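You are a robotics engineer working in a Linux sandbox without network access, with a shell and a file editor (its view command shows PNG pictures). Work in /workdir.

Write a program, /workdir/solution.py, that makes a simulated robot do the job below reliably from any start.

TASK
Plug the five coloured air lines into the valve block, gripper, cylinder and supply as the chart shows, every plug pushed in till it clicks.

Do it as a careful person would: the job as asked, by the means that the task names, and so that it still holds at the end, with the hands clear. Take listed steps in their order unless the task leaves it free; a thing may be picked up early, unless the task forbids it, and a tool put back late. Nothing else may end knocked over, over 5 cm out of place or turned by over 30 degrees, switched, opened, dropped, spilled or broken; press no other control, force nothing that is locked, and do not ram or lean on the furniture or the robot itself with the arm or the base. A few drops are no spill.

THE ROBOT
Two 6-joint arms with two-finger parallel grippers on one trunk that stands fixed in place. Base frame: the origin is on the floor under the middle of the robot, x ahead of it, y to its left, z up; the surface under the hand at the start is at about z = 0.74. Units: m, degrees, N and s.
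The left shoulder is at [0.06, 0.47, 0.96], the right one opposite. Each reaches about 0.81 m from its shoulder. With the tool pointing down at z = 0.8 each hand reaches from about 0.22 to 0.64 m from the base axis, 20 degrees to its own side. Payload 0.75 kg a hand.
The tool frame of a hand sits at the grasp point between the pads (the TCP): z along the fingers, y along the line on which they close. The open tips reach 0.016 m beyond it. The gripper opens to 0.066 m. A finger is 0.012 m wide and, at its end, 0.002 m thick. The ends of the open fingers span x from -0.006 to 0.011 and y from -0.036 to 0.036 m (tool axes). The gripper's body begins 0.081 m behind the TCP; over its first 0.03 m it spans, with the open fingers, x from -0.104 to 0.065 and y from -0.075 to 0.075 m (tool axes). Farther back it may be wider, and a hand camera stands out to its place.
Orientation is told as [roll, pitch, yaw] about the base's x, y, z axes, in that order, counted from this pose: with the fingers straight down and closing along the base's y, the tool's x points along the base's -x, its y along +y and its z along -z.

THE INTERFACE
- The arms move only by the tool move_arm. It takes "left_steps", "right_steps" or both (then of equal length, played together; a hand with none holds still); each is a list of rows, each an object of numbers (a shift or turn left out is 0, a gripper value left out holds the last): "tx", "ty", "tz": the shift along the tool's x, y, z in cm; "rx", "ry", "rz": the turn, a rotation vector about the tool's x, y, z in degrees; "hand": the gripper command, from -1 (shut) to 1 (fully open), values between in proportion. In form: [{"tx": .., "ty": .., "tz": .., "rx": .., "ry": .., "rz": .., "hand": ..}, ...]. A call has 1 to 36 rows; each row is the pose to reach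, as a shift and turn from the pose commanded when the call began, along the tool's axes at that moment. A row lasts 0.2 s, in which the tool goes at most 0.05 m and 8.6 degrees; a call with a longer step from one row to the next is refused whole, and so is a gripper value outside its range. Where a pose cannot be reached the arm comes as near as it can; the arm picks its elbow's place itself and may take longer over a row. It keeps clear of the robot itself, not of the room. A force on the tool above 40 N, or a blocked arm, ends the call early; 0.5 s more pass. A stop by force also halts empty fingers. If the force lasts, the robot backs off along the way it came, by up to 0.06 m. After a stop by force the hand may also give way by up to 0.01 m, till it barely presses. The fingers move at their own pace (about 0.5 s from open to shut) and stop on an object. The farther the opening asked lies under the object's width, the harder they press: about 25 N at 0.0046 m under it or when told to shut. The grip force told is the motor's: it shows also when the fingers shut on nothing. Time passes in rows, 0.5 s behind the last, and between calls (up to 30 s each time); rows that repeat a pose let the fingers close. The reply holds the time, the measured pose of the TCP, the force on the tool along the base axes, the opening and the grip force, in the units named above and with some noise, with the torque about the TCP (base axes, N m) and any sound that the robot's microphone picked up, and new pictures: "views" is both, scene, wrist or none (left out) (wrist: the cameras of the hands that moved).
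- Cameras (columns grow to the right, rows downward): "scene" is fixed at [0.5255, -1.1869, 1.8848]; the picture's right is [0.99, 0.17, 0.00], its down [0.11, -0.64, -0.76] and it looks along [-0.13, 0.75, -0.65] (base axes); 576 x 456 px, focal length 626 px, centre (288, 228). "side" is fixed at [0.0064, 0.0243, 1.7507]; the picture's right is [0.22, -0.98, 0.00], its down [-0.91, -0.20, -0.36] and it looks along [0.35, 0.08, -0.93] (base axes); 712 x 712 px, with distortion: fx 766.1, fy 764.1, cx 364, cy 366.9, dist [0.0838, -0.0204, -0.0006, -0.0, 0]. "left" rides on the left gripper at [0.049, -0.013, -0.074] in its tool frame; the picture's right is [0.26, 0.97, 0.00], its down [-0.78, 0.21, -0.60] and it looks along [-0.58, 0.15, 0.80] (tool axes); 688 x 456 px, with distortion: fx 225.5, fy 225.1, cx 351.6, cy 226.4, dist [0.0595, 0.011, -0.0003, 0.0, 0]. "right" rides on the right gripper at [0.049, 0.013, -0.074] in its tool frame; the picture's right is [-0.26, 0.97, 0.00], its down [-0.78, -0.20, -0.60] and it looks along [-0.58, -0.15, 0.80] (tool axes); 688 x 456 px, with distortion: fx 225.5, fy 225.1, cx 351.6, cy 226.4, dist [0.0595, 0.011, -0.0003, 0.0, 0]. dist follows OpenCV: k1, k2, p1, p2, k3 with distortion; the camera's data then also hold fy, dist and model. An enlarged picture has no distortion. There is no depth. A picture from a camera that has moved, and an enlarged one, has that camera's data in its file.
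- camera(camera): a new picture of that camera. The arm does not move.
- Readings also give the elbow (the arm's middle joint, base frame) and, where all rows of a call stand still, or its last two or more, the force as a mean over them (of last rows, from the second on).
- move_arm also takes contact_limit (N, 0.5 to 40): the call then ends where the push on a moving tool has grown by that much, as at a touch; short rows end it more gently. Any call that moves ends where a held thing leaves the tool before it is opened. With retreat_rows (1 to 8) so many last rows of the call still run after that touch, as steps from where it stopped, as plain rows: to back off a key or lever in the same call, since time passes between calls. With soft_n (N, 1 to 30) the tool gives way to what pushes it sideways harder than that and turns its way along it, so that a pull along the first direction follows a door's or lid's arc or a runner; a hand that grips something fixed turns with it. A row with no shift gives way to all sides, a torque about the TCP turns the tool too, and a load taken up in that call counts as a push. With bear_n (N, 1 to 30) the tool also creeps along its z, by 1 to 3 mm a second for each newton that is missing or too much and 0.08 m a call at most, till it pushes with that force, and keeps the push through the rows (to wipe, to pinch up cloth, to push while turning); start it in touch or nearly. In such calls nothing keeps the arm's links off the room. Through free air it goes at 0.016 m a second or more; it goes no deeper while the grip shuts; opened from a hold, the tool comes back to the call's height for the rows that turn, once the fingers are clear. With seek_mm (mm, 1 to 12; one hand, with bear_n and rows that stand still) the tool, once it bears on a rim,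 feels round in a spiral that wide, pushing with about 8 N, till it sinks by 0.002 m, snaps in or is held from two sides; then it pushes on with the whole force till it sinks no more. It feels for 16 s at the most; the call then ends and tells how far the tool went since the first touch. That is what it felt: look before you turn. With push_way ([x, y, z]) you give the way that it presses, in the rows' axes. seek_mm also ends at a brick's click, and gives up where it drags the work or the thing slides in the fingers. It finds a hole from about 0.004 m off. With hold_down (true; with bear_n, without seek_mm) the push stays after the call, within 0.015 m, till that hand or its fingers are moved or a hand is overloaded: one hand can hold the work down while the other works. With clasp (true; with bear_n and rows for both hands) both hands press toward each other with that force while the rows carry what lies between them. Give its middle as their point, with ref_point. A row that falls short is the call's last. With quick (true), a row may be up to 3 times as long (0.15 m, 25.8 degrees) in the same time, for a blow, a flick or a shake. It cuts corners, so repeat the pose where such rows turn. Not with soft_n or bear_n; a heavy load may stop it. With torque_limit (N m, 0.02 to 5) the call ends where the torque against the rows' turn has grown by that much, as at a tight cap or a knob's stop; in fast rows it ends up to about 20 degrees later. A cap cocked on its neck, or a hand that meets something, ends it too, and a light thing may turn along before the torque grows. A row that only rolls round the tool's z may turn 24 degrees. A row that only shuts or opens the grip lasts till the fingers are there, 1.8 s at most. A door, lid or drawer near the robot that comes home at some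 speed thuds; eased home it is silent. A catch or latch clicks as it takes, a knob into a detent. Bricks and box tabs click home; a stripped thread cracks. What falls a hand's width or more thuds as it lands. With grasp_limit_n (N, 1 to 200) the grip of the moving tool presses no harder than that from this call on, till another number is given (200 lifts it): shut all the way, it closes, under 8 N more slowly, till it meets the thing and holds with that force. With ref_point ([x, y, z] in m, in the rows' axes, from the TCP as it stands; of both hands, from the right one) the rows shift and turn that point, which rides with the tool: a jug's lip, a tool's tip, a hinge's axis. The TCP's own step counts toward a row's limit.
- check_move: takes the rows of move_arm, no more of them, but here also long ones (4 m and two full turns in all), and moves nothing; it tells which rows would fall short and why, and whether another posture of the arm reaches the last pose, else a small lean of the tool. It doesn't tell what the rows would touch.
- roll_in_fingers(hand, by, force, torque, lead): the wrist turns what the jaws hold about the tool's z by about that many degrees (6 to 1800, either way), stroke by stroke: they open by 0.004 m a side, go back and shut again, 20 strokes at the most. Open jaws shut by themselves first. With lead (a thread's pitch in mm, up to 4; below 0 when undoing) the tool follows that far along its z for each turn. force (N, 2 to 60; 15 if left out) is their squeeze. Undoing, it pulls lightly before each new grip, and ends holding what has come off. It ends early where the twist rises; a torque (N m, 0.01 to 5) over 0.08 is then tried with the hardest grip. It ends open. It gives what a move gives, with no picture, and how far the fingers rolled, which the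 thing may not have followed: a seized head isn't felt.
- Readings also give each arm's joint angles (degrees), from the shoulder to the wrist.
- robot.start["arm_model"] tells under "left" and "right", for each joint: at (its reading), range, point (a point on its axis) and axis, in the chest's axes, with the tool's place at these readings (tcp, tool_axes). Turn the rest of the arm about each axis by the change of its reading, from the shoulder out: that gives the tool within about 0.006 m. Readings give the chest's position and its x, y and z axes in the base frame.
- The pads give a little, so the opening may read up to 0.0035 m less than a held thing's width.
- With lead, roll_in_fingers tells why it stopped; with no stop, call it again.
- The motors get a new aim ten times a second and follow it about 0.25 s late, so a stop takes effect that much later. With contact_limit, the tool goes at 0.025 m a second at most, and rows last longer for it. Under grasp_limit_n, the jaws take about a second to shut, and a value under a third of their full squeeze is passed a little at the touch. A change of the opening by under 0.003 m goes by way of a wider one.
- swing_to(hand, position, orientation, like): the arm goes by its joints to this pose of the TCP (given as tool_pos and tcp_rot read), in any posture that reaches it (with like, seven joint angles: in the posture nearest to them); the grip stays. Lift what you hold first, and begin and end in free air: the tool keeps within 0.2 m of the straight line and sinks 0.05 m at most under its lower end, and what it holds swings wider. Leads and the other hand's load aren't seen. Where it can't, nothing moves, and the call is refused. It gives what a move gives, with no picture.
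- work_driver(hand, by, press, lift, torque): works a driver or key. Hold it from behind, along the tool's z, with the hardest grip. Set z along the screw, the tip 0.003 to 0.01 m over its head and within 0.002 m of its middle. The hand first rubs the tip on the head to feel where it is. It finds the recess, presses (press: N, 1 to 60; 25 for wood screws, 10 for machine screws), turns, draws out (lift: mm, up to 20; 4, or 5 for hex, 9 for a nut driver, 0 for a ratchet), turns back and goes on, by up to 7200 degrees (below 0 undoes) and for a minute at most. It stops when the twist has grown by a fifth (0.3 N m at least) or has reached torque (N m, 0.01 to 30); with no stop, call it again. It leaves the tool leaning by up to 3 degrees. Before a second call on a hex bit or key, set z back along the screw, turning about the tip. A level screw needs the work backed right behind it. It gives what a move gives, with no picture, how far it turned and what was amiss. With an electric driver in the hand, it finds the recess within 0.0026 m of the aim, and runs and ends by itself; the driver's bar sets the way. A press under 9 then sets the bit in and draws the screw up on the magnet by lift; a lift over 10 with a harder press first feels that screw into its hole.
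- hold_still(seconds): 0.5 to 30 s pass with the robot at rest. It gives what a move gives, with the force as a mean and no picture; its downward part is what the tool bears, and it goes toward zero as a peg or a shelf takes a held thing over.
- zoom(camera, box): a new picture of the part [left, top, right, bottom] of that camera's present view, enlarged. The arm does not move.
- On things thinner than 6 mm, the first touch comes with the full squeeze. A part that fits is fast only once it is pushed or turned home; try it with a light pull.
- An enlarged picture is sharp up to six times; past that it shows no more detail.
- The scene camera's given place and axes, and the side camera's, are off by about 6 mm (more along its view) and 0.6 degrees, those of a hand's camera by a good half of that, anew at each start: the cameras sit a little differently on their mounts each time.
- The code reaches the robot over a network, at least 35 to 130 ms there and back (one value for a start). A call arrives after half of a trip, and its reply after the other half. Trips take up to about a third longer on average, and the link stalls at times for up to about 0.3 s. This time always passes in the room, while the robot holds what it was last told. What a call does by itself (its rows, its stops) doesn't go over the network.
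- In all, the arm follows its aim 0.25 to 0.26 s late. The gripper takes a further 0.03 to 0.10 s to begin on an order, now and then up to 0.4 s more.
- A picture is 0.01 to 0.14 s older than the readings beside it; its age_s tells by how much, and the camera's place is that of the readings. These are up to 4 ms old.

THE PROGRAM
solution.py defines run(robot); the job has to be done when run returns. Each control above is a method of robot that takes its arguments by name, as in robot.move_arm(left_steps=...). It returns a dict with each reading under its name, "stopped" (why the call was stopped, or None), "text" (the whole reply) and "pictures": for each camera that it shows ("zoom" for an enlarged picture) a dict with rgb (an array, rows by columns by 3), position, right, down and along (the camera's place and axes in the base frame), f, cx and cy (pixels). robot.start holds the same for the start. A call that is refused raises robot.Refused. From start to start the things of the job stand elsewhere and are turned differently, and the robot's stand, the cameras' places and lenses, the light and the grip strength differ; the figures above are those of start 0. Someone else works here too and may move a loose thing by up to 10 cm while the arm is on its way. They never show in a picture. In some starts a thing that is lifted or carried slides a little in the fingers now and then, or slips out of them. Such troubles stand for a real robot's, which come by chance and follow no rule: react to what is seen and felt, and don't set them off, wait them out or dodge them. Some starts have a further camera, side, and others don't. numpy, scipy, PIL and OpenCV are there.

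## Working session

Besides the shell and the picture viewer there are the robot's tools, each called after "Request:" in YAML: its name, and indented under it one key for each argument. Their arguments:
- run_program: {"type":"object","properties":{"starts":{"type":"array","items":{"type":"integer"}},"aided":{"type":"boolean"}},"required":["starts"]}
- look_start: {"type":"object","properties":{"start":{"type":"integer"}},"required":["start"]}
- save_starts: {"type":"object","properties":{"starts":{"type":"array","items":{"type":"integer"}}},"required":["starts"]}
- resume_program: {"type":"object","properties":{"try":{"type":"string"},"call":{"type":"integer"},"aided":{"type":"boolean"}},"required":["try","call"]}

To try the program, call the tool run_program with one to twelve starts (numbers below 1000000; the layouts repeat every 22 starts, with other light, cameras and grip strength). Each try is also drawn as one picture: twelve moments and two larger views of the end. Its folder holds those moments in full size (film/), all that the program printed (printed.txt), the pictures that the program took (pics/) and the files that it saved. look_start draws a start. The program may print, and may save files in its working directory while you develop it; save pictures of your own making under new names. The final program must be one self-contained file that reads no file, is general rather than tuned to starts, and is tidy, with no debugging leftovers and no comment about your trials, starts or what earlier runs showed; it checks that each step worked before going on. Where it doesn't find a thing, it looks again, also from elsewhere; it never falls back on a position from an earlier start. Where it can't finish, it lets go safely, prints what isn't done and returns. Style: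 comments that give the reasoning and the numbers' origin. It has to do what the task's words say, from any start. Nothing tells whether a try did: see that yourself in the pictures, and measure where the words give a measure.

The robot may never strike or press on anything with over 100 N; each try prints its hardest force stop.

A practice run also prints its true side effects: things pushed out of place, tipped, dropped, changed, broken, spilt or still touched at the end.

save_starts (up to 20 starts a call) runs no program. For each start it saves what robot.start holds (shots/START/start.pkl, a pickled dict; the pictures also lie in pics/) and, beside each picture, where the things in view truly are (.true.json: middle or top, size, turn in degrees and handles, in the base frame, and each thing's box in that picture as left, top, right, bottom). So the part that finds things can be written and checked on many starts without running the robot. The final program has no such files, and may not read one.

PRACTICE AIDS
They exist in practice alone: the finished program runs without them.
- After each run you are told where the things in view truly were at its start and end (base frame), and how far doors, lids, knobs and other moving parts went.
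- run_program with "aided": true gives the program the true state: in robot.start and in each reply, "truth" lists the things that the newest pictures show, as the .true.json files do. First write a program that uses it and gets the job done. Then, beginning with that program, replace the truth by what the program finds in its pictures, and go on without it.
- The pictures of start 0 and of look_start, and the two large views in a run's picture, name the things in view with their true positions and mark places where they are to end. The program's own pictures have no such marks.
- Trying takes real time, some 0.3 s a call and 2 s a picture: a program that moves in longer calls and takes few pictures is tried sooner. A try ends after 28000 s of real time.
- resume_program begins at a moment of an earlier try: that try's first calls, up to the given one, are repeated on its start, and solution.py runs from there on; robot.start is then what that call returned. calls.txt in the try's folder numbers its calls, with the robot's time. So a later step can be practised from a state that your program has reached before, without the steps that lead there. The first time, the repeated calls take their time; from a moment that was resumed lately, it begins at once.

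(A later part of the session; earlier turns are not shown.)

```bash
cd /workdir; cat src/40_plugs.py src/45_room.py src/50_scene.py src/55_survey.py
```

```text
HUES = {"red": (0, 10), "yellow": (52, 6), "green": (130, 25), "blue": (215, 15)}    # middle, half width
NOSE = 0.0225       # from a plug's middle to the end of its nipple


def coloured(view, colour):
    """An image that is 1 where the picture has this line's colour."""
    if colour == "black":
        light = view.rgb.max(2) / np.percentile(view.rgb.max(2), 90)
        return (ramp(light, 0.62, 0.3) * ramp(saturation(view.rgb), 0.3, 0.15)).astype(np.float32)
    return (hue_near(view.rgb, *HUES[colour]) * ramp(saturation(view.rgb), 0.1, 0.45 if colour == "green" else 0.6)).astype(np.float32)


def sight_of(view, colour):
    """A view as fit_outline takes it: the fingers and hoses of other colours may hide the plug."""
    others = np.max([coloured(view, other) for other in HUES if other != colour], 0) > 0.4
    return view, coloured(view, colour), view.seen * ~ndimage.maximum_filter(others, 7)


def turned(profile, sides):
    """Corners of a solid round the x axis, from (x, distance of its flats from the axis) pairs."""
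    angle = 2 * math.pi * (np.arange(sides) + 0.5) / sides
    ring = np.column_stack([0 * angle, np.sin(angle), np.cos(angle)]) / math.cos(math.pi / sides)
    return np.vstack([ring * radius + [x, 0, 0] for x, radius in profile])


def plug_axes(state):
    """A plug's state is its middle, then yaw, pitch (nose down) and roll."""
    return rz(state[3]) @ ry(state[4]) @ rx(state[5])


# The coloured parts of a plug, about its middle: the eight-sided body and the sleeve of the hose.
BODY = turned([(-0.0139, 0.0062), (-0.0132, 0.0069), (0.0078, 0.0069), (0.0085, 0.0062)], 8)
SLEEVE = turned([(-0.0225, 0.0025), (-0.0139, 0.0038)], 12)
STEEL = turned([(0.0085, 0.0055), (0.0135, 0.0055)], 12), turned([(0.0135, 0.0028), (0.021, 0.0026), (NOSE, 0.001)], 12)


def plug_parts(state, parts=(BODY, SLEEVE)):
    return [state[:3] + part @ plug_axes(state).T for part in parts]


def plug_likeness(view, image, states):
    """How much the picture looks like a lying plug at each (x, y, yaw): about 1 for a plain one.

    Its body and sleeve must have the colour, some curve behind them too, and what is beside and
    before the body must not. Hidden spots tell nothing either way."""
    def spots(points):
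        points = np.array(points, float) / 1000
        flat = (points[..., 0] + 1j * points[..., 1]).ravel() * np.exp(1j * states[:, 2:]) + states[:, :1] + 1j * states[:, 1:2]
        pixels = view.project(np.stack([flat.real, flat.imag, 0 * flat.real + LYING_Z + points[..., 2].ravel()], -1))
        seen = sample(view.seen, pixels)
        return (sample(image, pixels) * seen + 0.35 * (1 - seen)).reshape(len(states), *points.shape[:-1])

    body = spots([(x, y, 0) for x in (-12, -7, -2, 2, 6) for y in (-5, 0, 5)]).mean(1)
    sleeve = spots([(x, 0, 0) for x in (-18, -21, -24)]).mean(1)
    hose = spots([[(-24 - d, bend * d * d, -0.12 * d) for d in range(4, 37, 4)]
                  for bend in np.linspace(-0.02, 0.02, 15)]).mean(2).max(1)
    beside = spots([(x, y, 0) for x in (-22, -12, -3, 6) for y in (-10.5, 10.5)]).mean(1)
    before = spots([(x, y, 0) for x in (15, 19) for y in (-3, 0, 3)]).mean(1)
    return (body + 0.3 * sleeve + 0.3 * hose - 0.7 * beside - 0.5 * before) / 1.6


def plug_near(view, image, middle, reach, yaws):
    """The lying plug that is most plainly within reach of a point: its state and likeness."""
    shifts = np.linspace(-reach, reach, 1 + 2 * round(reach / 0.002))
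    states = np.array(list(itertools.product(middle[0] + shifts, middle[1] + shifts, yaws)))
    likeness = plug_likeness(view, image, states)
    x, y, yaw = states[likeness.argmax()]
    states = np.array(list(itertools.product(x + np.linspace(-0.002, 0.002, 5), y + np.linspace(-0.002, 0.002, 5),
                                             yaw + np.radians([-10, -5, 0, 5, 10]))))
    likeness = plug_likeness(view, image, states)
    x, y, yaw = states[likeness > likeness.max() - 0.015].mean(0)
    return np.array([x, y, LYING_Z, yaw, 0, 0]), likeness.max()

# The units as boxes, in mm: from and to, behind the mouths, along the row and over the table.
UNITS = np.array([
    [3, 70, -29, 29, 0, 6], [9, 56, -21, 21, 0, 71], [8, 60, -21, 21, 71, 130],     # supply and gauge
    [3, 70, 47, 154, 0, 6], [9, 56, 56, 146, 0, 71], [20, 44, 72, 129, 71, 112],    # gripper and jaws
    [3, 70, 173, 410, 0, 6], [9, 56, 183, 401, 0, 71],                              # valve block
    [14, 52, 197, 260, 71, 98], [14, 52, 323, 386, 71, 98],                         # its coils and buttons
    [3, 70, 441, 592, 0, 6], [8, 58, 446, 587, 0, 75], [24, 42, 587, 620, 30, 50],  # cylinder and rod
] + [[0, 9, 1000 * along - 9, 1000 * along + 9, 31, 49] for along in ALONG]) / 1000
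# Where the hand has no business: the chart behind the units, and the next bench.
BEYOND = np.array([[105, 400, -300, 900, 0, 300], [-400, 400, 800, 1200, 0, 300]]) / 1000


class Room:
    """What a hand must not touch: the units, the plugs that are in, and the other arm."""

    def __init__(self):
        self.row = None
        self.seated = set()     # ports whose plugs have clicked
        self.working = None     # the arm that is over the table; the other one rests

    def boxes(self):
        plugs = [[-0.04, 0, PORTS[port] - 0.008, PORTS[port] + 0.008, 0.032, 0.048] for port in self.seated]
        return np.vstack([UNITS, np.reshape(plugs, (-1, 6))])

    def solids(self):
        return [self.row.world(np.array([[x, -along, z] for x in b[:2] for along in b[2:4] for z in b[4:]]))
                for b in self.boxes()]

    def clearance(self, arm, p, R, width):
        """The hand's least distance from all that; only the fingers may come near the table."""
        fingers, rest = hand_points(round(width, 3), arm.own)
        points = self.row.local(np.vstack([fingers, rest]) @ R.T + p) * [1, -1, 1]
        boxes = np.vstack([self.boxes(), BEYOND])
        low, high = boxes[:, ::2], boxes[:, 1::2]
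        near = np.maximum(low - points.max(0), points.min(0) - high).max(1) < 0.03
        outside = np.maximum(np.maximum(low[near] - points[:, None], points[:, None] - high[near]), 0)
        return min(math.sqrt((outside ** 2).sum(2).min(initial=0.03 ** 2)), points[len(fingers):, 2].min() - 0.015)

    def make_way(self, arm):
        if self.working not in (None, arm):
            self.travel(self.working, *self.working.rest)
        self.working = arm

    def travel(self, arm, p, R, width=None):
        """Through free air: the TCP goes straight, so a held line is never stretched on the way,
        and the hand turns as its joints would by themselves, which keeps them in their ranges.
        Where that comes too near to anything, the way bows up and back."""
        self.make_way(arm)
        start, goal = arm.pose()[0], arm.joints_for(p, R)
        count = max(arm.rows_to(p, R, 0.04), int(np.abs(goal - arm.joints).max() / math.radians(9)))
        widest = max(arm.width, width or 0)
        enough = min(0.015, *(self.clearance(arm, *arm.pose(joints), widest) - 0.001 for joints in (arm.joints, goal)))
        ways = []
        for back, up in ((0, 0), (0, 0.03), (0.03, 0.03), (0.03, 0.07), (0.07, 0.07), (0.07, 0.12), (0.12, 0.12)):
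            path = []
            for t in eased(count):
                even = arm.joints + t * (goal - arm.joints)
                joints = arm.joints_for(start + t * (p - start) + math.sin(math.pi * t) * np.array([-back, 0, up]), arm.pose(even)[1])
                path.append(np.clip(even + wrap(joints - even), *arm.chain.range.T))
            ways.append((min(self.clearance(arm, *arm.pose(joints), widest) for joints in path), path))
            if ways[-1][0] > enough:
                break
        arm.follow(max(ways, key=lambda way: way[0])[1], width)

CELL = 0.002
HOSE = 0.43         # from sleeve to sleeve
HOSE_Z = TABLE + 0.0025
SLEEVE_END = 0.036  # how far a seated plug stands out of its port


class End:
    """One end of a line: in a port, lying (state), or out of sight (neither)."""

    def __init__(self, colour, tail, state=None, port=None):
        self.colour, self.tail, self.state, self.port = colour, tail[:2], state, port
        self.hose = self.other = None    # its hose from the tail on, a point every 5 mm, and the other end


class Scene:
    """The plugs and hoses on the table, from pictures taken high above it."""

    def __init__(self, views, room):
        self.views, self.room = views, room
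        self.corner = room.row.origin[:2] + [-0.42, -0.84]
        self.places = self.corner + CELL * np.stack(np.mgrid[:240, :570], -1)
        for view in views:
            clear = np.pad(view.seen * uncovered(view, room.solids(), 0.0003), 1).astype(np.uint8)
            view.inside = ramp(cv2.distanceTransform(clear, cv2.DIST_L2, 3)[1:-1, 1:-1], 0, 40) ** 0.5
        self.images = {colour: [coloured(view, colour) for view in views] for colour in LINES}
        self.grids, self.maps, self.sources = {}, {}, {}
        for colour, images in self.images.items():
            self.grids[colour] = self.surface(room.seated.intersection(LINES[colour]))
            self.maps[colour], self.sources[colour] = self.lay(images, self.grids[colour])
        colourless, self.source = self.lay([1 - saturation(view.rgb) for view in views], self.surface([]))
        self.busy = np.maximum(np.max(list(self.maps.values()), 0), 0.5 * (self.source < 0))
        bare = (self.busy < 0.4) & (colourless > 0.8)
        # The table is the outline of the largest bare patch; the dark beyond it is no black line.
        patches = ndimage.label(ndimage.binary_dilation(ndimage.binary_erosion(bare, iterations=2), iterations=5))[0]
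        largest = bare & (patches == np.bincount(patches.ravel(), (bare & (patches > 0)).ravel()).argmax())
        table = cv2.fillConvexPoly(np.zeros(bare.shape, np.uint8), cv2.convexHull(cv2.findNonZero(largest.astype(np.uint8))), 1)
        self.inland = ndimage.distance_transform_edt(table) * CELL
        self.maps["black"] *= self.inland > 0.003
        self.ends = {colour: self.find_line(colour) for colour in LINES}

    def surface(self, ports):
        """Where a hose is to be expected: on the table, but from a port it takes 130 mm to sink to it."""
        raised = np.zeros(self.places.shape[:2])
        for port in ports:
            apart = np.linalg.norm(self.places - self.room.row.mouth(port)[:2], axis=2)
            raised = np.maximum(raised, ramp(apart - SLEEVE_END, 0.13, 0))
        return np.dstack([self.places, HOSE_Z + (PORT_Z - HOSE_Z) * raised ** 2 * (3 - 2 * raised)])

    def lay(self, images, grid):
        """A map, and which picture each cell is from (-1: none): the steepest, away from any border."""
        pixels = [view.project(grid) for view in self.views]
        merits = [sample(view.inside, at) * unit(view.place - grid)[..., 2] for view, at in zip(self.views, pixels)]
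        source = np.where(np.max(merits, 0) > 0.05, np.argmax(merits, 0), -1)
        return sum(sample(image, at) * (source == k) for k, (image, at) in enumerate(zip(images, pixels))), source

    def cell(self, points):
        cells = np.round((np.asarray(points)[..., :2] - self.corner) / CELL).astype(int)
        return tuple(np.moveaxis(np.clip(cells, 0, np.array(self.source.shape) - 1), -1, 0))

    def shows_in(self, colour, port):
        """Whether the colour is where the back of a seated plug would be."""
        row = self.room.row
        spots = row.mouth(port) + np.array([[-back, side, 0] for back in (0.022, 0.027, 0.032) for side in (-0.002, 0, 0.002)]) @ row.axes.T
        return max((sample(image, view.project(spots)) * sample(view.seen, view.project(spots))).mean()
                   for view, image in zip(self.views, self.images[colour])) > 0.5

    def find_plugs(self, colour):
        """Lying plugs of a colour, the plainest first. They are where the colour is thickest."""
        thick = ndimage.gaussian_filter(self.maps[colour], 0.005 / CELL)
        thick[ndimage.uniform_filter(self.maps[colour], 25) > 0.4] = 0    # too large for a plug
        peaks = np.argwhere((thick == ndimage.maximum_filter(thick, 9)) & (thick > 0.42) & (self.sources[colour] >= 0))
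        found = []
        for cell in sorted(map(tuple, peaks), key=lambda cell: -thick[cell])[:12]:
            view, image = self.views[self.sources[colour][cell]], self.images[colour][self.sources[colour][cell]]
            middle = view.on_level(view.project(self.grids[colour][cell]), LYING_Z)
            found.append(plug_near(view, image * (view.inside > 0), middle, 0.008, np.radians(np.arange(0, 360, 15))))
        plugs = []
        for state, likeness in sorted(found, key=lambda plug: -plug[1]):
            if likeness > 0.55 and all(np.linalg.norm(state[:2] - other[:2]) > 0.012 for other in plugs):
                plugs.append(state)
        return plugs

    def find_line(self, colour):
        """The two ends of a line, or none if neither shows."""
        # The hose is the cheapest way along the colour: about 1 a cell (blurred, its middle
        # reads 0.6), 8 where something else may cover it, and 33 over bare table.
        strength = ndimage.gaussian_filter(self.maps[colour], 0.8) / 0.6 * (ndimage.uniform_filter(self.maps[colour], 13) < 0.6)
        cost = (1 / (0.03 + np.maximum(strength ** 2, 0.1 * self.busy))).ravel()
        index = np.arange(cost.size).reshape(strength.shape)
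        steps = [(index[:-1], index[1:], 1), (index[:, :-1], index[:, 1:], 1),
                 (index[:-1, :-1], index[1:, 1:], 1.414), (index[:-1, 1:], index[1:, :-1], 1.414)]
        a, b = (np.concatenate([step[k].ravel() for step in steps]) for k in (0, 1))
        length = np.concatenate([np.full(step[0].size, step[2]) for step in steps])
        graph = sparse.csr_matrix((length * (cost[a] + cost[b]) / 2, (a, b)), (cost.size,) * 2)
        ways_from = lambda end, **options: dijkstra(graph, directed=False, indices=index[self.cell(end.tail)], **options)
        points, plain = self.grids[colour].reshape(-1, 3), strength.ravel() > 0.55

        row = self.room.row
        seated = [End(colour, row.mouth(port) - (SLEEVE_END + 0.004) * row.axes[:, 0], port=port)
                  for port in LINES[colour] if port in self.room.seated]
        ends = [end for end in seated if self.shows_in(colour, end.port)]
        for state in self.find_plugs(colour) if len(ends) < 2 else []:
            end = End(colour, state[:3] - 0.024 * plug_axes(state)[:, 0], state)
            # Other small parts on the table have the same colours, but no hose.
            if (np.linalg.norm(points[plain & (ways_from(end, limit=300) < 300), :2] - end.tail, axis=1) > 0.07).any():
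                ends.append(end)
        # A plug that has clicked but doesn't show is taken to be hidden, unless it lies elsewhere.
        ends = (ends + [end for end in seated if end not in ends])[:2]
        if not ends:
            return ends
        total, before = ways_from(ends[0], return_predecessors=True)
        if len(ends) == 1:
            ends.append(End(colour, points[np.where(plain & (total < 2 * HOSE / CELL), total, 0).argmax()]))
        way = [index[self.cell(ends[1].tail)]]
        while before[way[-1]] >= 0:
            way.append(before[way[-1]])
        points = ndimage.gaussian_filter1d(points[way[::-1]], 1.5, axis=0, mode="nearest")
        walked = np.append(0, np.cumsum(np.linalg.norm(np.diff(points, axis=0), axis=1)))
        hose = np.column_stack([np.interp(np.arange(0, walked[-1] + 0.002, 0.005), walked, axis) for axis in points.T])
        ends[0].hose, ends[0].other, ends[1].hose, ends[1].other = hose, ends[1], hose[::-1], ends[0]
        return ends

    def clutter(self, colours, without=None):
        """Balls (x, y, z, radius) along these lines, less one end and the start of its hose."""
        balls = [np.zeros((0, 4))]
        for ends in filter(None, map(self.ends.get, colours)):
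            hose = without.hose[8:] if without in ends else ends[0].hose
            balls.append(np.column_stack([hose, np.full(len(hose), 0.0025)]))
            for end in ends:
                if end is not without and end.state is not None:
                    balls.append([[*(end.state[:3] + x * plug_axes(end.state)[:, 0]), radius]
                                  for x, radius in ((-0.019, 0.004), (-0.009, 0.007), (-0.003, 0.007), (0.004, 0.007), (0.018, 0.004))])
        return np.vstack(balls)

# Parts of a hand camera's picture (as for the left hand).
WIDE_BOX = [121, 0, 581, 215]       # all that the open fingers leave free
TABLE_BOX = [161, 0, 541, 215]
HOVER_BOX = [261, 80, 441, 210]     # round what lies 45 mm beyond the fingertips
GRIP_BOX = [258, 140, 450, 266]     # a held plug, and the port between the fingers


def find_row(arm):
    """Look for the ports from well above: the picture, and the row as it shows there."""
    for x, y, tilt in ((0.32, 0.14, 36), (0.27, 0.14, 40), (0.33, 0.24, 32), (0.33, 0.06, 32), (0.36, 0.16, 42), (0.25, 0.28, 40)):
        arm.swing(np.array([x, y * arm.own, 1.04]), attitude(-arm.own * math.radians(15), math.radians(tilt)), width=OPEN)
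        view = arm.look(WIDE_BOX)
        points = view.on_level(find_bores(view), PORT_Z)
        names = name_bores(points)
        if len(names) >= 7:    # with fewer, another part of the row may fit as well
            points = points[list(names.values())]
            return view, names, Row(points[:, 0].mean(), (points[:, 1] + ALONG[list(names)]).mean(), 0)
    raise Failed("the row of ports was not found")


def calibration_poses(arm, row, view):
    """Poses near the table that show three ports or more, each as unlike those before as can be."""
    view, random, poses = copy.copy(view), np.random.default_rng(0), []
    for back, y, z, yaw, tilt, lean in random.uniform([0.07, -0.05, 0.87, -95, 0, -30], [0.24, 0.42, 0.98, 95, 40, 30], (1500, 6)):
        p, R = np.array([row.origin[0] - back, y * arm.own, z]), attitude(*np.radians([yaw, tilt, lean]))
        if arm.reaches(p, R) and arm.chain.stretch(p, R) < 0.96:
            view.place, view.axes = arm.camera(arm.joints_for(p, R))
            pixels, rays = view.project(row.mouths), row.mouths - view.place
            plain = view.holds(pixels, 40) & (sample(view.seen, pixels + [0, 25]) > 0.9)
            if (plain & (unit(rays)[:, 0] > 0.45) & (np.linalg.norm(rays, axis=1) < 0.36)).sum() >= 3:
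                poses.append((p, R))
    joints = np.array([arm.joints_for(*pose) for pose in poses]) * [1, 2, 2, 1, 1, 1]
    apart = np.linalg.norm(joints - joints.mean(0), axis=1)
    for _ in poses:
        k = apart.argmax()
        apart = np.minimum(apart, np.linalg.norm(joints - joints[k], axis=1))
        yield poses[k]


def calibrate(arms, room):
    """Find the row of ports, and from it how far each hand truly is from its readings.

    The readings are some degrees off, which is centimetres at arm's length. The ports are a known
    pattern at a known height, so pictures of them from many postures tell those errors."""
    sightings = {}
    for arm in arms:
        arm.swing(*arm.rest, width=OPEN)
    for arm in arms:
        room.make_way(arm)
        first, names, row = find_row(arm)
        sightings[arm] = [(first, list(names), find_bores(first)[list(names.values())])]
        room.row, miss = adjust(room.row or row, sightings)
        views, poses = [first], calibration_poses(arm, room.row, first)
        for count in (7, 4, 4):
            for pose in sorted(itertools.islice(poses, count), key=lambda pose: -arm.joints_for(*pose)[5]):
                room.travel(arm, *pose)
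                view = arm.look(WIDE_BOX)
                views.append(view)
                bores = find_bores(view)
                apart = np.linalg.norm(room.row.mouths[:, None] - view.on_level(bores, PORT_Z), axis=2)
                ports = np.flatnonzero(apart.min(1, initial=1) < 0.018)    # under half their least spacing
                if len(ports):
                    sightings[arm].append((view, ports, bores[apart[ports].argmin(1)]))
                    room.row, miss = adjust(room.row, sightings)
            fingers = find_fingers(arm, views)
            room.row, miss = adjust(room.row, sightings)
            if len(sightings[arm]) >= 7 and miss < 0.0007 and fingers > 0.6:
                break


def survey(arms, room, shift=0.0):
    """Each hand looks down on its half of the table: up to the units, then at the near edge."""
    views = []
    for arm in sorted(arms, key=lambda arm: arm is not room.working):
        for back, tilt in ((0.14, 12), (0.17, -10)):
            p = room.row.world(np.array([-back, shift - ALONG[-1] / 2 + 0.2 * arm.own, 0.35]))
            R = attitude(-arm.own * math.radians(15), math.radians(tilt))    # the camera is turned so on the hand
            while arm.chain.stretch(p, R) > 0.97:
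                p += 0.01 * unit(arm.chain.shoulder - p)
            room.travel(arm, p, R, OPEN)
            views.append(arm.look(TABLE_BOX))
    return views
```

```bash
cd /workdir; cat src/60_plan.py 
```

```text
HOVER = 0.045       # how far over a grasp the hand takes a last look
LET_GO = 0.024      # the opening that frees a plug
SEATED = -0.0135    # a seated plug's middle, from the mouth: its nipple is 9 mm deep
STAND_OFF = np.array([-0.075, 0, 0.028])    # from the mouth to where a plug is carried, over the other hoses


class Grasp:
    """A way to take a lying plug, by a point so far along its axis, or else a hose."""

    def __init__(self, arm, state, tilt, lean, width, along=0.0, hose=False):
        self.arm, self.state, self.hose = arm, state, hose
        self.tilt, self.lean, self.width, self.along = tilt, lean, width, along

    def depth(self):
        """How far the tips go past the axis: till the shut fingers' lowest corner meets the table.
        For a hose they bear on it."""
        floor, half = (-0.001, 0.003) if self.hose else (0, 0.008)
        up = np.abs(attitude(0, self.tilt, self.lean)[2])
        return min((self.state[2] - TABLE - floor - 0.0013 - up[:2] @ [0.0078, half]) / up[2], 0.006)

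    def pose(self, state=None):
        state = self.state if state is None else state
        R = attitude(state[3], self.tilt, self.lean)
        return state[:3] + self.along * plug_axes(state)[:, 0] + self.depth() * R[:, 2] - R @ TIP, R

    def hold(self):
        p, R = self.pose()
        return Hold(self.arm, np.array([*(self.state[:3] - p) @ R @ DOWN, 0, self.tilt, 0]))

    def reachable(self, state=None):
        p, R = self.pose(state)
        return self.arm.reaches(p, R) and self.arm.reaches(p - HOVER * R[:, 2], R)

    def clearance(self, room, state=None):
        p, R = self.pose(state)
        return min(room.clearance(self.arm, p - back * R[:, 2], R, self.width) for back in (0, 0.02, HOVER))

    def gap(self, balls):
        """How far these balls are from the wedge that the open fingers take up and close over."""
        p, R = self.pose()
        x, y, z = ((balls[:, :3] - p) @ R - TIP).T
        up = np.maximum(-z, 0)
        outside = np.maximum(np.maximum(x - 0.17 * up, -x - 0.37 * up) - 0.005, np.abs(y) - self.width / 2 - 0.0012 - 0.5 * up)
        return (np.maximum(outside, z) - balls[:, 3]).min(initial=1)

    def strain(self):
        """The cost of an awkward posture."""
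        return ramp(self.arm.chain.stretch(*self.pose()), 0.93, 0.985) + (self.lean / 0.35) ** 2


class Hold:
    """How a plug sits in a hand: its state in the axes that the hand has at attitude(0)."""

    def __init__(self, arm, state):
        self.arm, self.state, self.view = arm, state, None

    def pose(self, middle, yaw, lean):
        """The tool's pose that holds the plug level there."""
        axes = rz(yaw) @ rx(lean) @ plug_axes(self.state * [1, 1, 1, 1, 1, 0]).T
        return middle - axes @ self.state[:3], axes @ DOWN

    def parts(self, tool, state, parts=(BODY, SLEEVE)):
        return [tool[0] + part @ (tool[1] @ DOWN).T for part in plug_parts(state, parts)]


def lean_at_port(room, hold, port):
    """The cost and the lean with which a hand can best push a held plug into a port, or None."""
    arm, row, options = hold.arm, room.row, []
    for lean in np.radians([0, 8, -8, 16, -16, 24, -24, 32, -32, 40, -40]):
        p, R = hold.pose(row.mouth(port) + SEATED * row.axes[:, 0], row.yaw, lean)
        if arm.reaches(p, R) and arm.reaches(p + STAND_OFF, R) and arm.reaches(p - HOVER * R[:, 2], R):
            clearance = min(room.clearance(arm, p - back * R[:, 2], R, width) for back, width in ((0, 0.013), (0, LET_GO), (0.02, LET_GO)))
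            if clearance > 0.002:
                options.append((abs(lean) + ramp(arm.chain.stretch(p, R), 0.93, 0.985) + ramp(clearance, 0.006, 0.002), lean))
    return min(options, default=None)


def trailed(plug, start, goals, length):
    """Where a plug ends up when its hose is drawn, by a point so far behind it, straight to each goal."""
    plugs = np.tile(plug, (len(goals), 1))
    for t in np.linspace(0, 1, 30):
        leash = plugs - (start + t * (goals - start))
        plugs -= leash * np.maximum(1 - length / np.linalg.norm(leash, axis=1, keepdims=True).clip(1e-6), 0)
    return plugs


class Planner:
    """Chooses the next move for a scene: an end, a grasp, and a port or a place to lay it."""

    def __init__(self, scene, arms, failures):
        self.scene, self.room, self.arms, self.failures = scene, scene.room, arms, failures
        self.port_costs = {}

    def choose(self):
        """A line is finished before the next is begun, as each new loop covers more of the table.
        For the same reason those nearest the units go first, unless others lie in their way."""
        lines = []
        for colour, ends in self.scene.ends.items():
            loose = [end for end in ends if not end.port]
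            if not loose:
                continue
            ways = sorted(((self.direct(end, self.scene.clutter(LINES, end)), end) for end in loose),
                          key=lambda way: way[0][0] if way[0] else math.inf)
            cost = sum(way[0] if way else 8 if self.direct(end, np.zeros((0, 4))) else 2 for way, end in ways)
            cost += 30 * min(self.room.row.origin[0] - end.tail[0] for end in loose) - 25 * (len(loose) == 1)
            lines.append((cost + 10 * sum(colour == failed for failed, _ in self.failures), ways))
        for _, ways in sorted(lines, key=lambda line: line[0]):
            way, end = ways[0]
            if way:
                return end, way[1], self.port_for(end)
            for _, end in ways:
                shift = self.shift(end)
                if shift:
                    return end, *shift
        return None

    def port_for(self, end):
        """The free port of its line; of two, the left plug gets the left one, so the hose makes no loop."""
        free = [port for port in LINES[end.colour] if port != end.other.port]
        return free[0] if end.tail[1] > end.other.tail[1] else free[-1]

    def port_cost(self, grasp, port):
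        """What it costs to take a plug so held into a port; infinite if that can't be done."""
        key = grasp.arm, grasp.tilt, grasp.along, port
        if key not in self.port_costs:
            hold = Grasp(grasp.arm, grasp.state, grasp.tilt, 0, 0.022, grasp.along).hold()
            self.port_costs[key] = (lean_at_port(self.room, hold, port) or [math.inf])[0]
        return self.port_costs[key]

    def failed_at(self, colour, point):
        return sum(colour == failed and np.linalg.norm(place[:2] - point[:2]) < 0.015 for failed, place in self.failures)

    def plug_grasps(self, end, clutter):
        """The ways to get the fingers round a lying plug and nothing else, each with its cost."""
        if end.state is None or self.failed_at(end.colour, end.state) >= 2:
            return
        clutter = clutter[np.linalg.norm(clutter[:, :2] - end.state[:2], axis=1) < 0.07]
        for arm, tilt, lean in itertools.product(self.arms, np.radians([20, 12, 28, 36]), np.radians([0, 10, -10, 20, -20, 28, -28])):
            plain = Grasp(arm, end.state, tilt, lean, 0.022, -0.003)
            if plain.reachable():
                cost = plain.strain() + ((tilt - 0.35) / 0.28) ** 2
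                for width, along in itertools.product((0.022, 0.018), (-0.003, -0.007, 0.001)):
                    grasp = Grasp(arm, end.state, tilt, lean, width, along)
                    gap = grasp.gap(clutter)
                    if gap > -0.001 and grasp.depth() > (0.0015 if along < -0.005 else -0.0015):
                        yield cost + 0.8 * (width < 0.02) + 120 * abs(along + 0.003) + 4 * ramp(gap, 0.004, -0.001), grasp

    def hose_grasps(self, end, k):
        """Likewise for the k-th point of an end's hose."""
        point, toward = end.hose[k], end.hose[k - 2] - end.hose[k + 2]
        if point[2] > HOSE_Z + 0.001 or self.failed_at(end.colour, point):
            return
        clutter = self.scene.clutter(LINES)
        own = np.linalg.norm(clutter[:, None, :3] - end.hose[max(k - 6, 0):k + 7], axis=2).min(1) < 1e-6
        clutter = clutter[~own & (np.linalg.norm(clutter[:, :2] - point[:2], axis=1) < 0.07)]
        for arm, flip, tilt, lean in itertools.product(self.arms, (0, math.pi), np.radians([5, 20]), np.radians([0, 12, -12, 22, -22])):
            grasp = Grasp(arm, np.array([*point, math.atan2(toward[1], toward[0]) + flip, 0, 0]), tilt, lean, 0.014, hose=True)
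            gap = grasp.gap(clutter)
            if gap > 0.001 and grasp.reachable():
                yield grasp.strain() + 2 * tilt + 3 * ramp(gap, 0.007, 0.001), grasp

    def cheapest(self, options):
        """Of (cost, grasp) pairs the cheapest that keeps clear of the units, or None."""
        best = None
        for cost, grasp in sorted(options, key=lambda option: option[0]):
            if cost >= (best[0] if best else math.inf):
                break
            clearance = grasp.clearance(self.room)
            cost += 3 * ramp(clearance, 0.008, 0.002)
            if clearance > 0.002 and not (best and cost >= best[0]):
                best = cost, grasp
        return best

    def direct(self, end, clutter):
        """The cost and the grasp that best take a plug from where it lies into its port, or None."""
        port = self.port_for(end)
        return self.cheapest((cost + self.port_cost(grasp, port), grasp) for cost, grasp in self.plug_grasps(end, clutter))

    def handy(self, state, port):
        """Whether a plug that lay free there could be taken to the port with ease."""
        grasps = [Grasp(arm, state, tilt, 0, 0.022, -0.003) for arm in self.arms for tilt in np.radians([20, 28, 36])]
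        return any(self.port_cost(grasp, port) < math.inf and grasp.reachable() and grasp.arm.chain.stretch(*grasp.pose()) < 0.95
                   for grasp in grasps)

    def shift(self, end):
        """How to bring a plug that is hemmed in, hidden or out of reach into the open: a grasp on
        it or, if need be, on its hose, and the state in which that is to be laid down."""
        handles = []
        for arm in self.arms:
            best = self.cheapest(option for option in self.plug_grasps(end, self.scene.clutter(LINES, end)) if option[1].arm is arm)
            handles += [(*best, 0.0)] if best else []
        for k in range(4, len(end.hose) - 4, 3):
            options = list(self.hose_grasps(end, k))
            for arm in self.arms:
                best = self.cheapest(option for option in options if option[1].arm is arm)
                handles += [(best[0] + 2 + 0.1 * k, best[1], 0.024 + 0.005 * k)] if best else []
        best = None
        for cost, grasp, length in sorted(handles, key=lambda handle: handle[0]):
            if best and cost > best[0]:
                break
            goal = self.goal_for(end, grasp, length)
            if goal and not (best and cost + goal[0] > best[0]):
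                best = cost + goal[0], grasp, goal[1]
        return best and best[1:]

    def goal_for(self, end, grasp, length):
        """The cost and the state to which best to move a grasp that is so far behind the plug's middle."""
        scene, row, start = self.scene, self.room.row, grasp.state[:2]
        goals = row.world(np.array(list(itertools.product(np.arange(-0.27, -0.07, 0.015), np.arange(-0.62, 0.09, 0.015), [0]))))[:, :2]
        middle = end.tail if end.state is None else end.state[:2]
        direction = lambda way: np.arctan2(way[..., 1], way[..., 0])
        if grasp.hose:
            plugs = trailed(middle, start, goals, length)
            yaws = direction(plugs - goals)
            turns = wrap(yaws - direction(middle - start))
            costs = np.abs(turns)
        else:
            # Laid down pointing away from its other end, it won't be swung about by its hose.
            turns = np.repeat(np.radians([0, 40, -40, 80, -80]), len(goals))
            plugs = goals = np.tile(goals, (5, 1))
            yaws = grasp.state[3] + turns
            costs = np.abs(wrap(yaws - direction(goals - end.other.tail)))
        others = cKDTree(np.vstack([scene.clutter(set(LINES) - {end.colour})[:, :2], end.other.tail]))
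        space = others.query(plugs)[0]
        back = -row.local(np.column_stack([plugs, 0 * yaws]))[:, 0]
        costs += 8 * ramp(space, 0.04, 0.012) + 3 * ramp(back, 0.09, 0.05) + 8 * np.linalg.norm(goals - start, axis=1)
        fine = (space > 0.012) & (back > 0.05) & (np.linalg.norm(plugs - middle, axis=1) > 0.025) & (others.query(goals)[0] > 0.012)
        fine &= np.minimum(scene.inland[scene.cell(plugs)], scene.inland[scene.cell(goals)]) > 0.025
        if end.other.port:
            fine &= np.linalg.norm(goals - end.other.tail, axis=1) < HOSE - length - 0.03
        for k in np.flatnonzero(fine)[np.argsort(costs[fine])]:
            goal = np.array([*goals[k], grasp.state[2], grasp.state[3] + turns[k], 0, 0])
            if (grasp.reachable(goal) and self.handy(np.array([*plugs[k], LYING_Z, yaws[k], 0, 0]), self.port_for(end))
                    and abs(grasp.arm.joints_for(*grasp.pose(goal))[5] - grasp.arm.joints_for(*grasp.pose())[5]) < math.pi
                    and grasp.clearance(self.room, goal) > 0.005):
                return costs[k], goal
        return None
```

```bash
cd /workdir; cat src/70_work.py src/80_run.py; cat dev/x_hang.py dev/x_res.py dev/hooks.py dev/build.py
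```

```text
CARRY = np.array([0, 0, 0.06])    # over the hoses that stand out of the ports


def look_at_plug(arm, colour, state):
    """From just above, where the plug lies that is expected about here."""
    sight = sight_of(arm.look(HOVER_BOX), colour)
    rough, likeness = plug_near(*sight[:2], state, 0.014, state[3] + np.radians([-20, -10, 0, 10, 20]))
    if likeness < 0.5:
        raise Failed(f"the {colour} plug is not where it was seen")
    # The likeness is vague along the plug, so the outline is fitted from several places there.
    starts = [rough + [*along * plug_axes(rough)[:, 0], 0, 0, 0] for along in (0, -0.004, 0.004)]
    exact, share = max((fit_outline([sight], plug_parts, start, np.array([0.002, 0.002, 0.001, 0.1, 0.05, 0.1]),
                                    (0.003, 0.002, 0.0015, 0.001, 0.001)) for start in starts), key=lambda fit: fit[1])
    return exact if share > 0.4 else rough


def look_at_hose(arm, colour, state):
    """Likewise for a piece of hose: the 20 mm strip that has its colour, with none beside it."""
    view = arm.look(HOVER_BOX)
    image = coloured(view, colour)
    strip = np.array([[[x, y, 0] for x in np.linspace(-0.01, 0.01, 9)] for y in (-0.0012, 0.0012, -0.0042, 0.0042)])
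    states = [np.array([*state[:3] + side * plug_axes(state)[:, 1], state[3] + twist, 0, 0])
              for side in np.arange(-0.008, 0.0081, 0.0005) for twist in np.radians([-18, -12, -6, 0, 6, 12, 18])]
    pixels = view.project(np.array([near[:3] + strip @ plug_axes(near).T for near in states]))
    likeness = sample(image * view.seen, pixels).mean(2) @ [0.5, 0.5, -0.3, -0.3]
    if likeness.max() < 0.5:
        raise Failed(f"the {colour} hose is not where it was seen")
    return np.mean([near for near, like in zip(states, likeness) if like > likeness.max() - 0.03], 0)


def look_at_hold(hold, colour):
    """Measure how the plug sits in the fingers: by its flats or by its edges. The pads keep it
    centred and straight, so it can only slide and pitch; if it plainly has, the fit is begun anew."""
    view = hold.view = hold.arm.look(GRIP_BOX)
    sights = [sight_of(view, colour)]
    fit = lambda start: fit_outline(sights, lambda state: hold.parts(view.tool, state), start,
                                    np.array([0.0015, 0.0004, 0.0015, 0.015, 0.07, 0.1]), (0.004, 0.003, 0.002, 0.001, 0.001, 0.001))
    best = lambda changes: max((fit(hold.state + change) for change in changes), key=lambda result: result[1])
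    state, share = best([0, 0, 0, 0, 0, roll] for roll in (0, math.pi / 8))
    if share < 0.6:
        other = fit(best([x, 0, z, 0, pitch, 0] for x in (0, 0.005, -0.005) for z in (0, 0.003, -0.003) for pitch in (0, 0.3, -0.3))[0])
        if other[1] > share + 0.1:
            state, share = other
    if share < 0.4:
        raise Failed(f"the {colour} plug does not show in the fingers as it should")
    hold.state = state


def look_at_port(room, hold, colour, port):
    """With the plug held before it, where the mouth is; None if it doesn't show."""
    look_at_hold(hold, colour)
    view, mouth = hold.view, room.row.mouth(port)
    seen = view.seen * uncovered(view, hold.parts(view.tool, hold.state, (BODY, *STEEL)))
    pixel, fit = port_near(view, brass(view.rgb), mouth, 0.007, seen)
    if fit < 0.6:
        return None
    # The picture tells a ray. Along it, the port's height is known better than its distance.
    ray, trust = view.rays(pixel), np.array([1 / 0.002, 0, 1 / 0.001]) ** 2
    return view.place + ray * (ray * trust @ (mouth - view.place)) / (ray * trust @ ray)


def viewpoints(room, hold, port, lean):
    """Places for the plug's middle from which the port shows between the fingers, the best first."""
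    row, view = room.row, hold.view
    rim = row.mouth(port) + np.column_stack([np.zeros(24), np.vstack([circle(BORE, 12), circle(0.007, 12)])])
    seen = view.seen * uncovered(view, hold.parts(view.tool, hold.state, (BODY, *STEEL)))
    places = []
    for back, side in itertools.product((0.012, 0.016, 0.021), np.arange(-0.008, 0.0081, 0.002)):
        middle = row.mouth(port) + row.axes @ rx(lean) @ [-NOSE - back, side, 0]
        p, R = hold.pose(middle, row.yaw, lean)
        shown = sample(seen, view.project(view.tool[0] + (rim - p) @ R @ view.tool[1].T)).mean()
        places.append((shown - 5 * back - 10 * abs(side), middle))
    return [middle for _, middle in sorted(places, key=lambda place: -place[0])]


def take(room, colour, grasp):
    """Look once more from just above, go down and close the fingers."""
    arm = grasp.arm
    p, R = grasp.pose()
    room.travel(arm, p - HOVER * R[:, 2], R, 0.026)
    grasp.state = (look_at_hose if grasp.hose else look_at_plug)(arm, colour, grasp.state)
    p, R = grasp.pose()
    arm.settle(p - 0.016 * R[:, 2], R, [0.002, 0.002, 0.004], width=grasp.width)
    arm.settle(p, R, [0.002, 0.002, 0.0012], step=0.008)
    # A hose is held lightly: if it snags, it slips out before it pulls a plug from its port (10 N).
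    stopped = arm.grip(0, 3 if grasp.hose else 200)["stopped"]
    # The pads give up to 2 mm on the 14 mm plug and up to 3.5 mm on the 5 mm hose.
    if stopped or abs(arm.width - (0.0035 if grasp.hose else 0.0133)) > 0.0022:
        arm.grip(grasp.width)
        raise Failed(f"the fingers did not close on the {colour} {'hose' if grasp.hose else 'plug'} alone")


def lay_down(room, grasp, state, height=0.03):
    """Carry what is held to where it is to lie, and let go 2 mm over the table."""
    arm = grasp.arm
    p, R = grasp.pose(state)
    room.travel(arm, p + [0, 0, height], R)
    arm.slide(p + [0, 0, 0.002], R, step=0.012, may_stop=True)
    arm.grip(grasp.width)


def push_home(arm, p, R, way):
    """From the pose with the nipple at the mouth, push in with a rising force till it clicks."""
    joints = arm.joints_for(p + 0.002 * way, R)
    arm.follow([arm.joints_for(p - 0.001 * way, R), joints])
    lead = arm.aim - joints
    for depth, force in ((5, 6), (8, 12), (9, 16), (9.5, 20), (10, 24), (10, 28)):
        joints = arm.joints_for(p + depth / 1000 * way, R)
        reply = arm.command([joints + lead + arm.give(joints, force * way)])
        if "snap" in reply["heard"]:
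            return True
        if reply["stopped"] or force > 10 and (arm.pose()[0] - p) @ way < 0.002:
            return False    # on the rim
    return False


def plug_in(room, colour, grasp, port):
    """Lift a plug that has been taken, carry it to its port and push it in till it clicks."""
    arm, row, hold = grasp.arm, room.row, grasp.hold()
    way = row.axes[:, 0]
    p, R = arm.pose()
    hold.state[[0, 2]] = ((grasp.state[:3] - p) @ R @ DOWN)[[0, 2]]
    arm.slide(p - CARRY[2] * R[:, 2], R, step=0.015)
    look_at_hold(hold, colour)

    def best_lean():
        best = lean_at_port(room, hold, port)
        if best is None:
            raise Failed(f"the {colour} plug sits in the fingers so that it can't reach {port}")
        return best[1]

    room.travel(arm, *hold.pose(row.mouth(port) + STAND_OFF, row.yaw, best_lean()))
    # Heights are the least certain, so further attempts aim a little higher and lower.
    for attempt, lift in enumerate((0, 0, 0.002, -0.002)):
        lean, before = best_lean(), hold.state
        arm.slide(*hold.pose(viewpoints(room, hold, port, lean)[2 * attempt], row.yaw, lean))
        mouth = look_at_port(room, hold, colour, port)
        if mouth is None or abs(hold.state[4] - before[4]) > 0.1:
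            continue
        p, R = hold.pose(mouth - NOSE * way + rx(lean) @ [0, 0, lift], row.yaw, lean)
        arm.settle(p - 0.004 * way, R, [0.003, 0.0012, 0.0015])
        clicked = push_home(arm, p, R, way)
        arm.relax()
        if clicked:
            room.seated.add(port)
            arm.grip(LET_GO)
            return
        arm.slide(p - 0.014 * way, R, step=0.008)
    raise Failed(f"the {colour} plug did not click into {port}")

def make_move(room, colour, grasp, goal):
    """Take a plug or hose to its goal. If that fails, it is laid back where it was."""
    arm = grasp.arm
    take(room, colour, grasp)
    try:
        if isinstance(goal, str):
            plug_in(room, colour, grasp, goal)
        else:
            height = 0.02 if grasp.hose else 0.045    # a hose is kept low, so that its plug trails
            arm.back_off(height)
            lay_down(room, grasp, goal, height)
    except Failed:
        if arm.width > 0.002:
            p, R = arm.pose()
            arm.slide(p + [-0.02, 0, 0], R, may_stop=True)
            arm.slide(p + [-0.04, 0, 0.03], R, may_stop=True)
            lay_down(room, grasp, grasp.state, 0.045)
        raise


def withdraw(arm):
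    """Let go of whatever is in the fingers, and draw them up."""
    if arm.pose()[0][2] < TABLE + 0.1:
        if arm.width < 0.015:
            arm.relax()
            arm.grip(0.02)
        arm.back_off(HOVER, may_stop=True)


def connect(arms, room):
    failures, blanks = [], 0
    for _ in range(45):
        # Where the pictures leave nothing to do, look again from a little to each side.
        scene = Scene(survey(arms, room, (0, 0.07, -0.07)[blanks]), room)
        room.seated = {end.port for ends in scene.ends.values() for end in ends if end.port}
        if len(room.seated) == len(PORTS):
            return
        move = Planner(scene, arms, failures).choose()
        if move is None:
            blanks += 1
            if blanks == 3:
                raise Failed("no way is left to take the remaining plugs")
            continue
        blanks = 0
        end, grasp, goal = move
        try:
            make_move(room, end.colour, grasp, goal)
        except Failed as why:
            print(f"Trying again, as {why}.")
            failures.append((end.colour, grasp.state))
        withdraw(grasp.arm)


def run(robot):
    arms, room = [Arm(robot, side) for side in ("left", "right")], Room()
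    try:
        calibrate(arms, room)
        connect(arms, room)
    except Failed as why:
        print(f"Giving up, as {why}.")
    room.make_way(None)
    missing = [f"{colour} in {port}" for colour, ports in LINES.items() for port in ports if port not in room.seated]
    print("Not done: " + ", ".join(missing) + "." if missing else "All ten plugs have clicked in and show in their ports.")
exec(open('/workdir/dev/x_res.py').read())
def _run(robot):
    arms,room=restore(robot,'014_start2',441)
    sc=Scene(survey(arms,room),room); end,g,goal=Planner(sc,arms,[]).choose()
    arm=g.arm; take(room,end.colour,g); hold=g.hold()
    p,R=arm.pose(); arm.back_off(0.06); look_at_hold(hold,end.colour)
    top=p+[0,-0.08,0.47]; L('reach',arm.reaches(top,R))
    for t in (0.3,0.55,0.8,1.0):
        arm.slide(p+t*(top-p),R,step=0.03); snap(robot,'s'); L('up',t,arm.force,[np.array(x['centre'])*1e3 for x in D.truth if x['name']=='red hose plug'])
    for k in range(3):
        robot.hold_still(seconds=0.5); snap(robot,'s');  L('hang',[np.array(x['centre'])*1e3 for x in D.truth if x['name']=='red hose plug'])
    look_at_hold(hold,end.colour)
    T=room.row.world(np.array([-0.15,-0.64,0])); port=room.row.mouth('C')+STAND_OFF
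    yaw=math.atan2(*(port-T)[1::-1])
    way=unit((port-T)*[1,1,0])
    for a in (80,65,50,35,20):
        a=math.radians(a); m=T+0.36*math.cos(a)*way*(np.linalg.norm((port-T)[:2])/0.36)+[0,0,0.44*math.sin(a)]
        P=hold.pose(m,yaw*(0.3 if a>0.6 else 0.1),0); L('reach',arm.reaches(*P)); room.travel(arm,*P); snap(robot,'s'); L('down',[np.array(x['centre'])*1e3 for x in D.truth if x['name']=='red hose plug'])
    room.travel(arm,*hold.pose(port,room.row.yaw,0)); snap(robot,'s'); look_at_hold(hold,end.colour)
# resume helper: restores the calibration of a hooked run at its scene n
def restore(robot,run,n):
    S=pickle.load(open(f'/workdir/runs/{run}/dbg/{n:03d}_state.pkl','rb'))
    class F: start=pickle.load(open('/workdir/shots/0/start.pkl','rb'))
    arms=[]
    for dd in S['arms']:
        a=Arm(F,dd['side']); a.__dict__.update(dd); a.robot=robot; arms.append(a)
    robot.start=dict(F.start,pictures={s:dict(cx=dd.get('middle',351.6)) for s in('left','right')})
    room=Room(); room.row=Row(*S['row']); room.seated=S['seated']
    room.working=max(arms,key=lambda a:np.linalg.norm(a.pose()[0]-a.rest[0]))
    D.arms=arms; D.room=room
    return arms,room
def snap(robot,name):
    r=robot.zoom(camera='scene',box=[170,20,450,360]); J(name,r['pictures']['zoom']['rgb'])
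# ---------------------------------------------------------------- dev hooks
import os,sys,pickle,time,traceback
exec(open('/workdir/dev/viz.py').read())
class D: n=0; t=0; truth={}; log=None; last=None; looks=[]; fits=[]; k=0; arms=[]; room=None
def L(*a):
    D.log.write(f'[{D.n:3d} {D.t:5.0f}] '+' '.join(np.array2string(np.asarray(x),precision=1,suppress_small=True,max_line_width=200) if isinstance(x,np.ndarray) else f'{x:.2f}' if isinstance(x,float) else str(x) for x in a)+'\n'); D.log.flush()
def J(name,im):
    D.k+=1; cv2.imwrite(f'dbg/{D.n:03d}_{name}.jpg',np.clip(im,0,255).astype(np.uint8)[...,::-1],[cv2.IMWRITE_JPEG_QUALITY,88])
class Proxy:
    def __init__(s,r): s._r=r; s.Refused=r.Refused; s.start=r.start
    def __getattr__(s,name):
        fn=getattr(s._r,name)
        def call(**kw):
            r=fn(**kw); D.n+=1; D.t=r.get('time_s',D.t); D.last=r
            if 'truth' in r: D.truth=r['truth']
            if r.get('stopped'): L('STOP',r['stopped'])
            if r.get('heard'): L('heard',r['heard'])
            return r
        return call
def hook(owner,name,after=None,before=None):
    fn=owner[name] if isinstance(owner,dict) else getattr(owner,name)
    def w(*a,**k):
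        if before: before(*a,**k)
        r=fn(*a,**k)
        if after:
            try: after(r,*a,**k)
            except Exception: L('hook error',traceback.format_exc())
        return r
    if isinstance(owner,dict): owner[name]=w
    else: setattr(owner,name,w)
GL=globals()
def near_truth(colour,p):
    c=[np.array(t['centre']) for t in D.truth if t['name']==colour+' hose plug']
    return min(c,key=lambda c:np.linalg.norm(c-p)) if c else p*np.nan
def _look(v,arm,box):
    v.n=D.n; D.view=v
    with open('looks.pkl','ab') as f: pickle.dump(dict(n=D.n,side=arm.side,joints=v.joints,width=arm.width,place=v.place,axes=v.axes,tool=v.tool,f=v.f,centre=v.centre,box=box,truth=[t for t in D.truth if 'plug' in t['name']]),f)
hook(Arm,'look',_look)
def _fit(r,*a): D.fit=r
hook(GL,'fit_outline',_fit)
def _pn(r,*a): D.pn=r
hook(GL,'port_near',_pn)
def _pl(r,*a): D.pl=r
hook(GL,'plug_near',_pl)
def _adj(r,row,S): D.adj=r[1],[len(s) for s in S.values()]
hook(GL,'adjust',_adj)
def dump(name='state'):
    pickle.dump(dict(row=D.room.row.state,seated=set(D.room.seated),arms=[{k:v for k,v in a.__dict__.items() if k not in('robot','chain')} for a in D.arms]),open(f'dbg/{D.n:03d}_{name}.pkl','wb'))
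def _cal(r,arms,room):
    D.arms=arms; D.room=room; L('calibrated',room.row.state*1e3,'rms',D.adj[0]*1e3,D.adj[1])
hook(GL,'calibrate',_cal)
def _scene(r,sc,views,room):
    D.scene=sc; dump()
    L('scene',[v.n for v in views],' '.join(f"{c[:3]}:{''.join(('S' if sc.shows_in(c,e.port) else 's') if e.port else 'L' if e.state is not None else '?' for e in E)}{len(E[0].hose)*5 if E else 0}" for c,E in sc.ends.items()))
    J('scene',scene_pic(sc)); D.t0=time.process_time()
hook(Scene,'__init__',_scene)
def _choose(m,pl):
    if not m: L('NO MOVE'); return
    end,g,goal=m; J('scene',scene_pic(pl.scene,2,m))
    L('MOVE',end.colour,'hose' if g.hose else 'plug',g.arm.side,D.room.row.local(g.state[:3])[:2]*1e3,round(math.degrees(wrap(g.state[3]))),'t/l',np.degrees([g.tilt,g.lean]),'w/a',np.array([g.width,g.along])*1e3,'->',goal if isinstance(goal,str) else D.room.row.local(goal[:3])[:2]*1e3,'cpu',time.process_time()-D.t0)
hook(Planner,'choose',_choose)
def _grip(r,arm,w): L('  grip',w*1e3,'->',arm.width*1e3,'tip z',(arm.pose()[0]+arm.pose()[1]@TIP)[2]*1e3-740,'F',arm.force)
hook(Arm,'grip',_grip)
def _hover(x,arm,colour,state):
    L(' hover like',float(D.pl[1]),'share',float(D.fit[1]),'moved',(x[:3]-state[:3])*1e3,np.degrees(x[3:]-state[3:]),'vs truth',(x[:3]-near_truth(colour,x[:3]))*1e3)
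    J('hover',draw(D.view,plug_parts(x)))
hook(GL,'look_at_plug',_hover)
def _hose(x,arm,colour,state):
    L(' hose moved',(x[:3]-state[:3])*1e3,np.degrees(x[3]-state[3]))
    J('hose',draw(D.view,plug_parts(x,[turned([(-.01,.0025),(.01,.0025)],12)])))
hook(GL,'look_at_hose',_hose)
def _hold(r,hold,colour):
    v=hold.view; c=hold.parts(v.tool,hold.state,(np.zeros((1,3)),))[0][0]
    L(' hold share',float(D.fit[1]),hold.state[:3]*1e3,np.degrees(hold.state[3:]),'vs truth',(c-near_truth(colour,c))*1e3)
    J('hold',draw(v,hold.parts(v.tool,hold.state,(BODY,SLEEVE,*STEEL))))
hook(GL,'look_at_hold',_hold)
def _port(m,room,hold,colour,port):
    v=D.view; L(' port',port,'fit',D.pn[1],None if m is None else (m-room.row.mouth(port))*1e3)
    im=draw(v,hold.parts(v.tool,hold.state,(BODY,SLEEVE,*STEEL)))
    c=m if m is not None else room.row.mouth(port)
    J('hold',draw(v,[c+np.c_[np.zeros(24),circle(r,24)] for r in(0.0038,0.008)],im,(0,255,255)))
hook(GL,'look_at_port',_port)
def _push0(arm,p,R,way): D.push=arm,p,R,way; L(' push from',(arm.pose()[0]-p)*1e3,np.degrees(turn_vector(arm.pose()[1]@R.T)))
def _push(ok,arm,p,R,way): D.push=None; L(' pushed',ok)
D.push=None
hook(GL,'push_home',_push,_push0)
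def _cmd(r,arm,aims,width=None,**k):
    if D.push: L('   at',(arm.pose()[0]-D.push[1])*1e3,'F',arm.force,'w',arm.width*1e3)
hook(Arm,'command',_cmd)
def _settle(left,arm,p,R,*a,**k): L('  settle',(arm.pose()[0]-p)*1e3,'F',arm.force)
hook(Arm,'settle',_settle)
_print=print
def print(*a): L('SAY',*a); _print(*a)
_run=run
def run(robot):
    os.makedirs('dbg',exist_ok=True); D.log=open('log.txt','w'); D.n=0; D.t=0; t=time.time()
    try: _run(Proxy(robot))
    except BaseException: L('CRASH',traceback.format_exc()); raise
    finally: L('end; real',time.time()-t,'cpu',time.process_time(),'MB',__import__('resource').getrusage(0).ru_maxrss//1024,'began',time.strftime('%H:%M',time.gmtime(t)))
"""build.py [dev [extra.py]] : src/*.py -> solution.py; with dev the hooks are appended"""
import glob,sys,re
s=''.join(open(f).read().rstrip('\n')+'\n\n\n' for f in sorted(glob.glob('/workdir/src/*.py')))
s=re.sub(r'\n{4,}','\n\n\n',s).rstrip('\n')+'\n'
if len(sys.argv)>1:
    s+='\n\n'+open('/workdir/dev/hooks.py').read()
    for f in sys.argv[2:]: s+='\n\n'+open(f).read()
compile(s,'solution.py','exec'); open('/workdir/solution.py','w').write(s); print(len(s.splitlines()),'lines')
```

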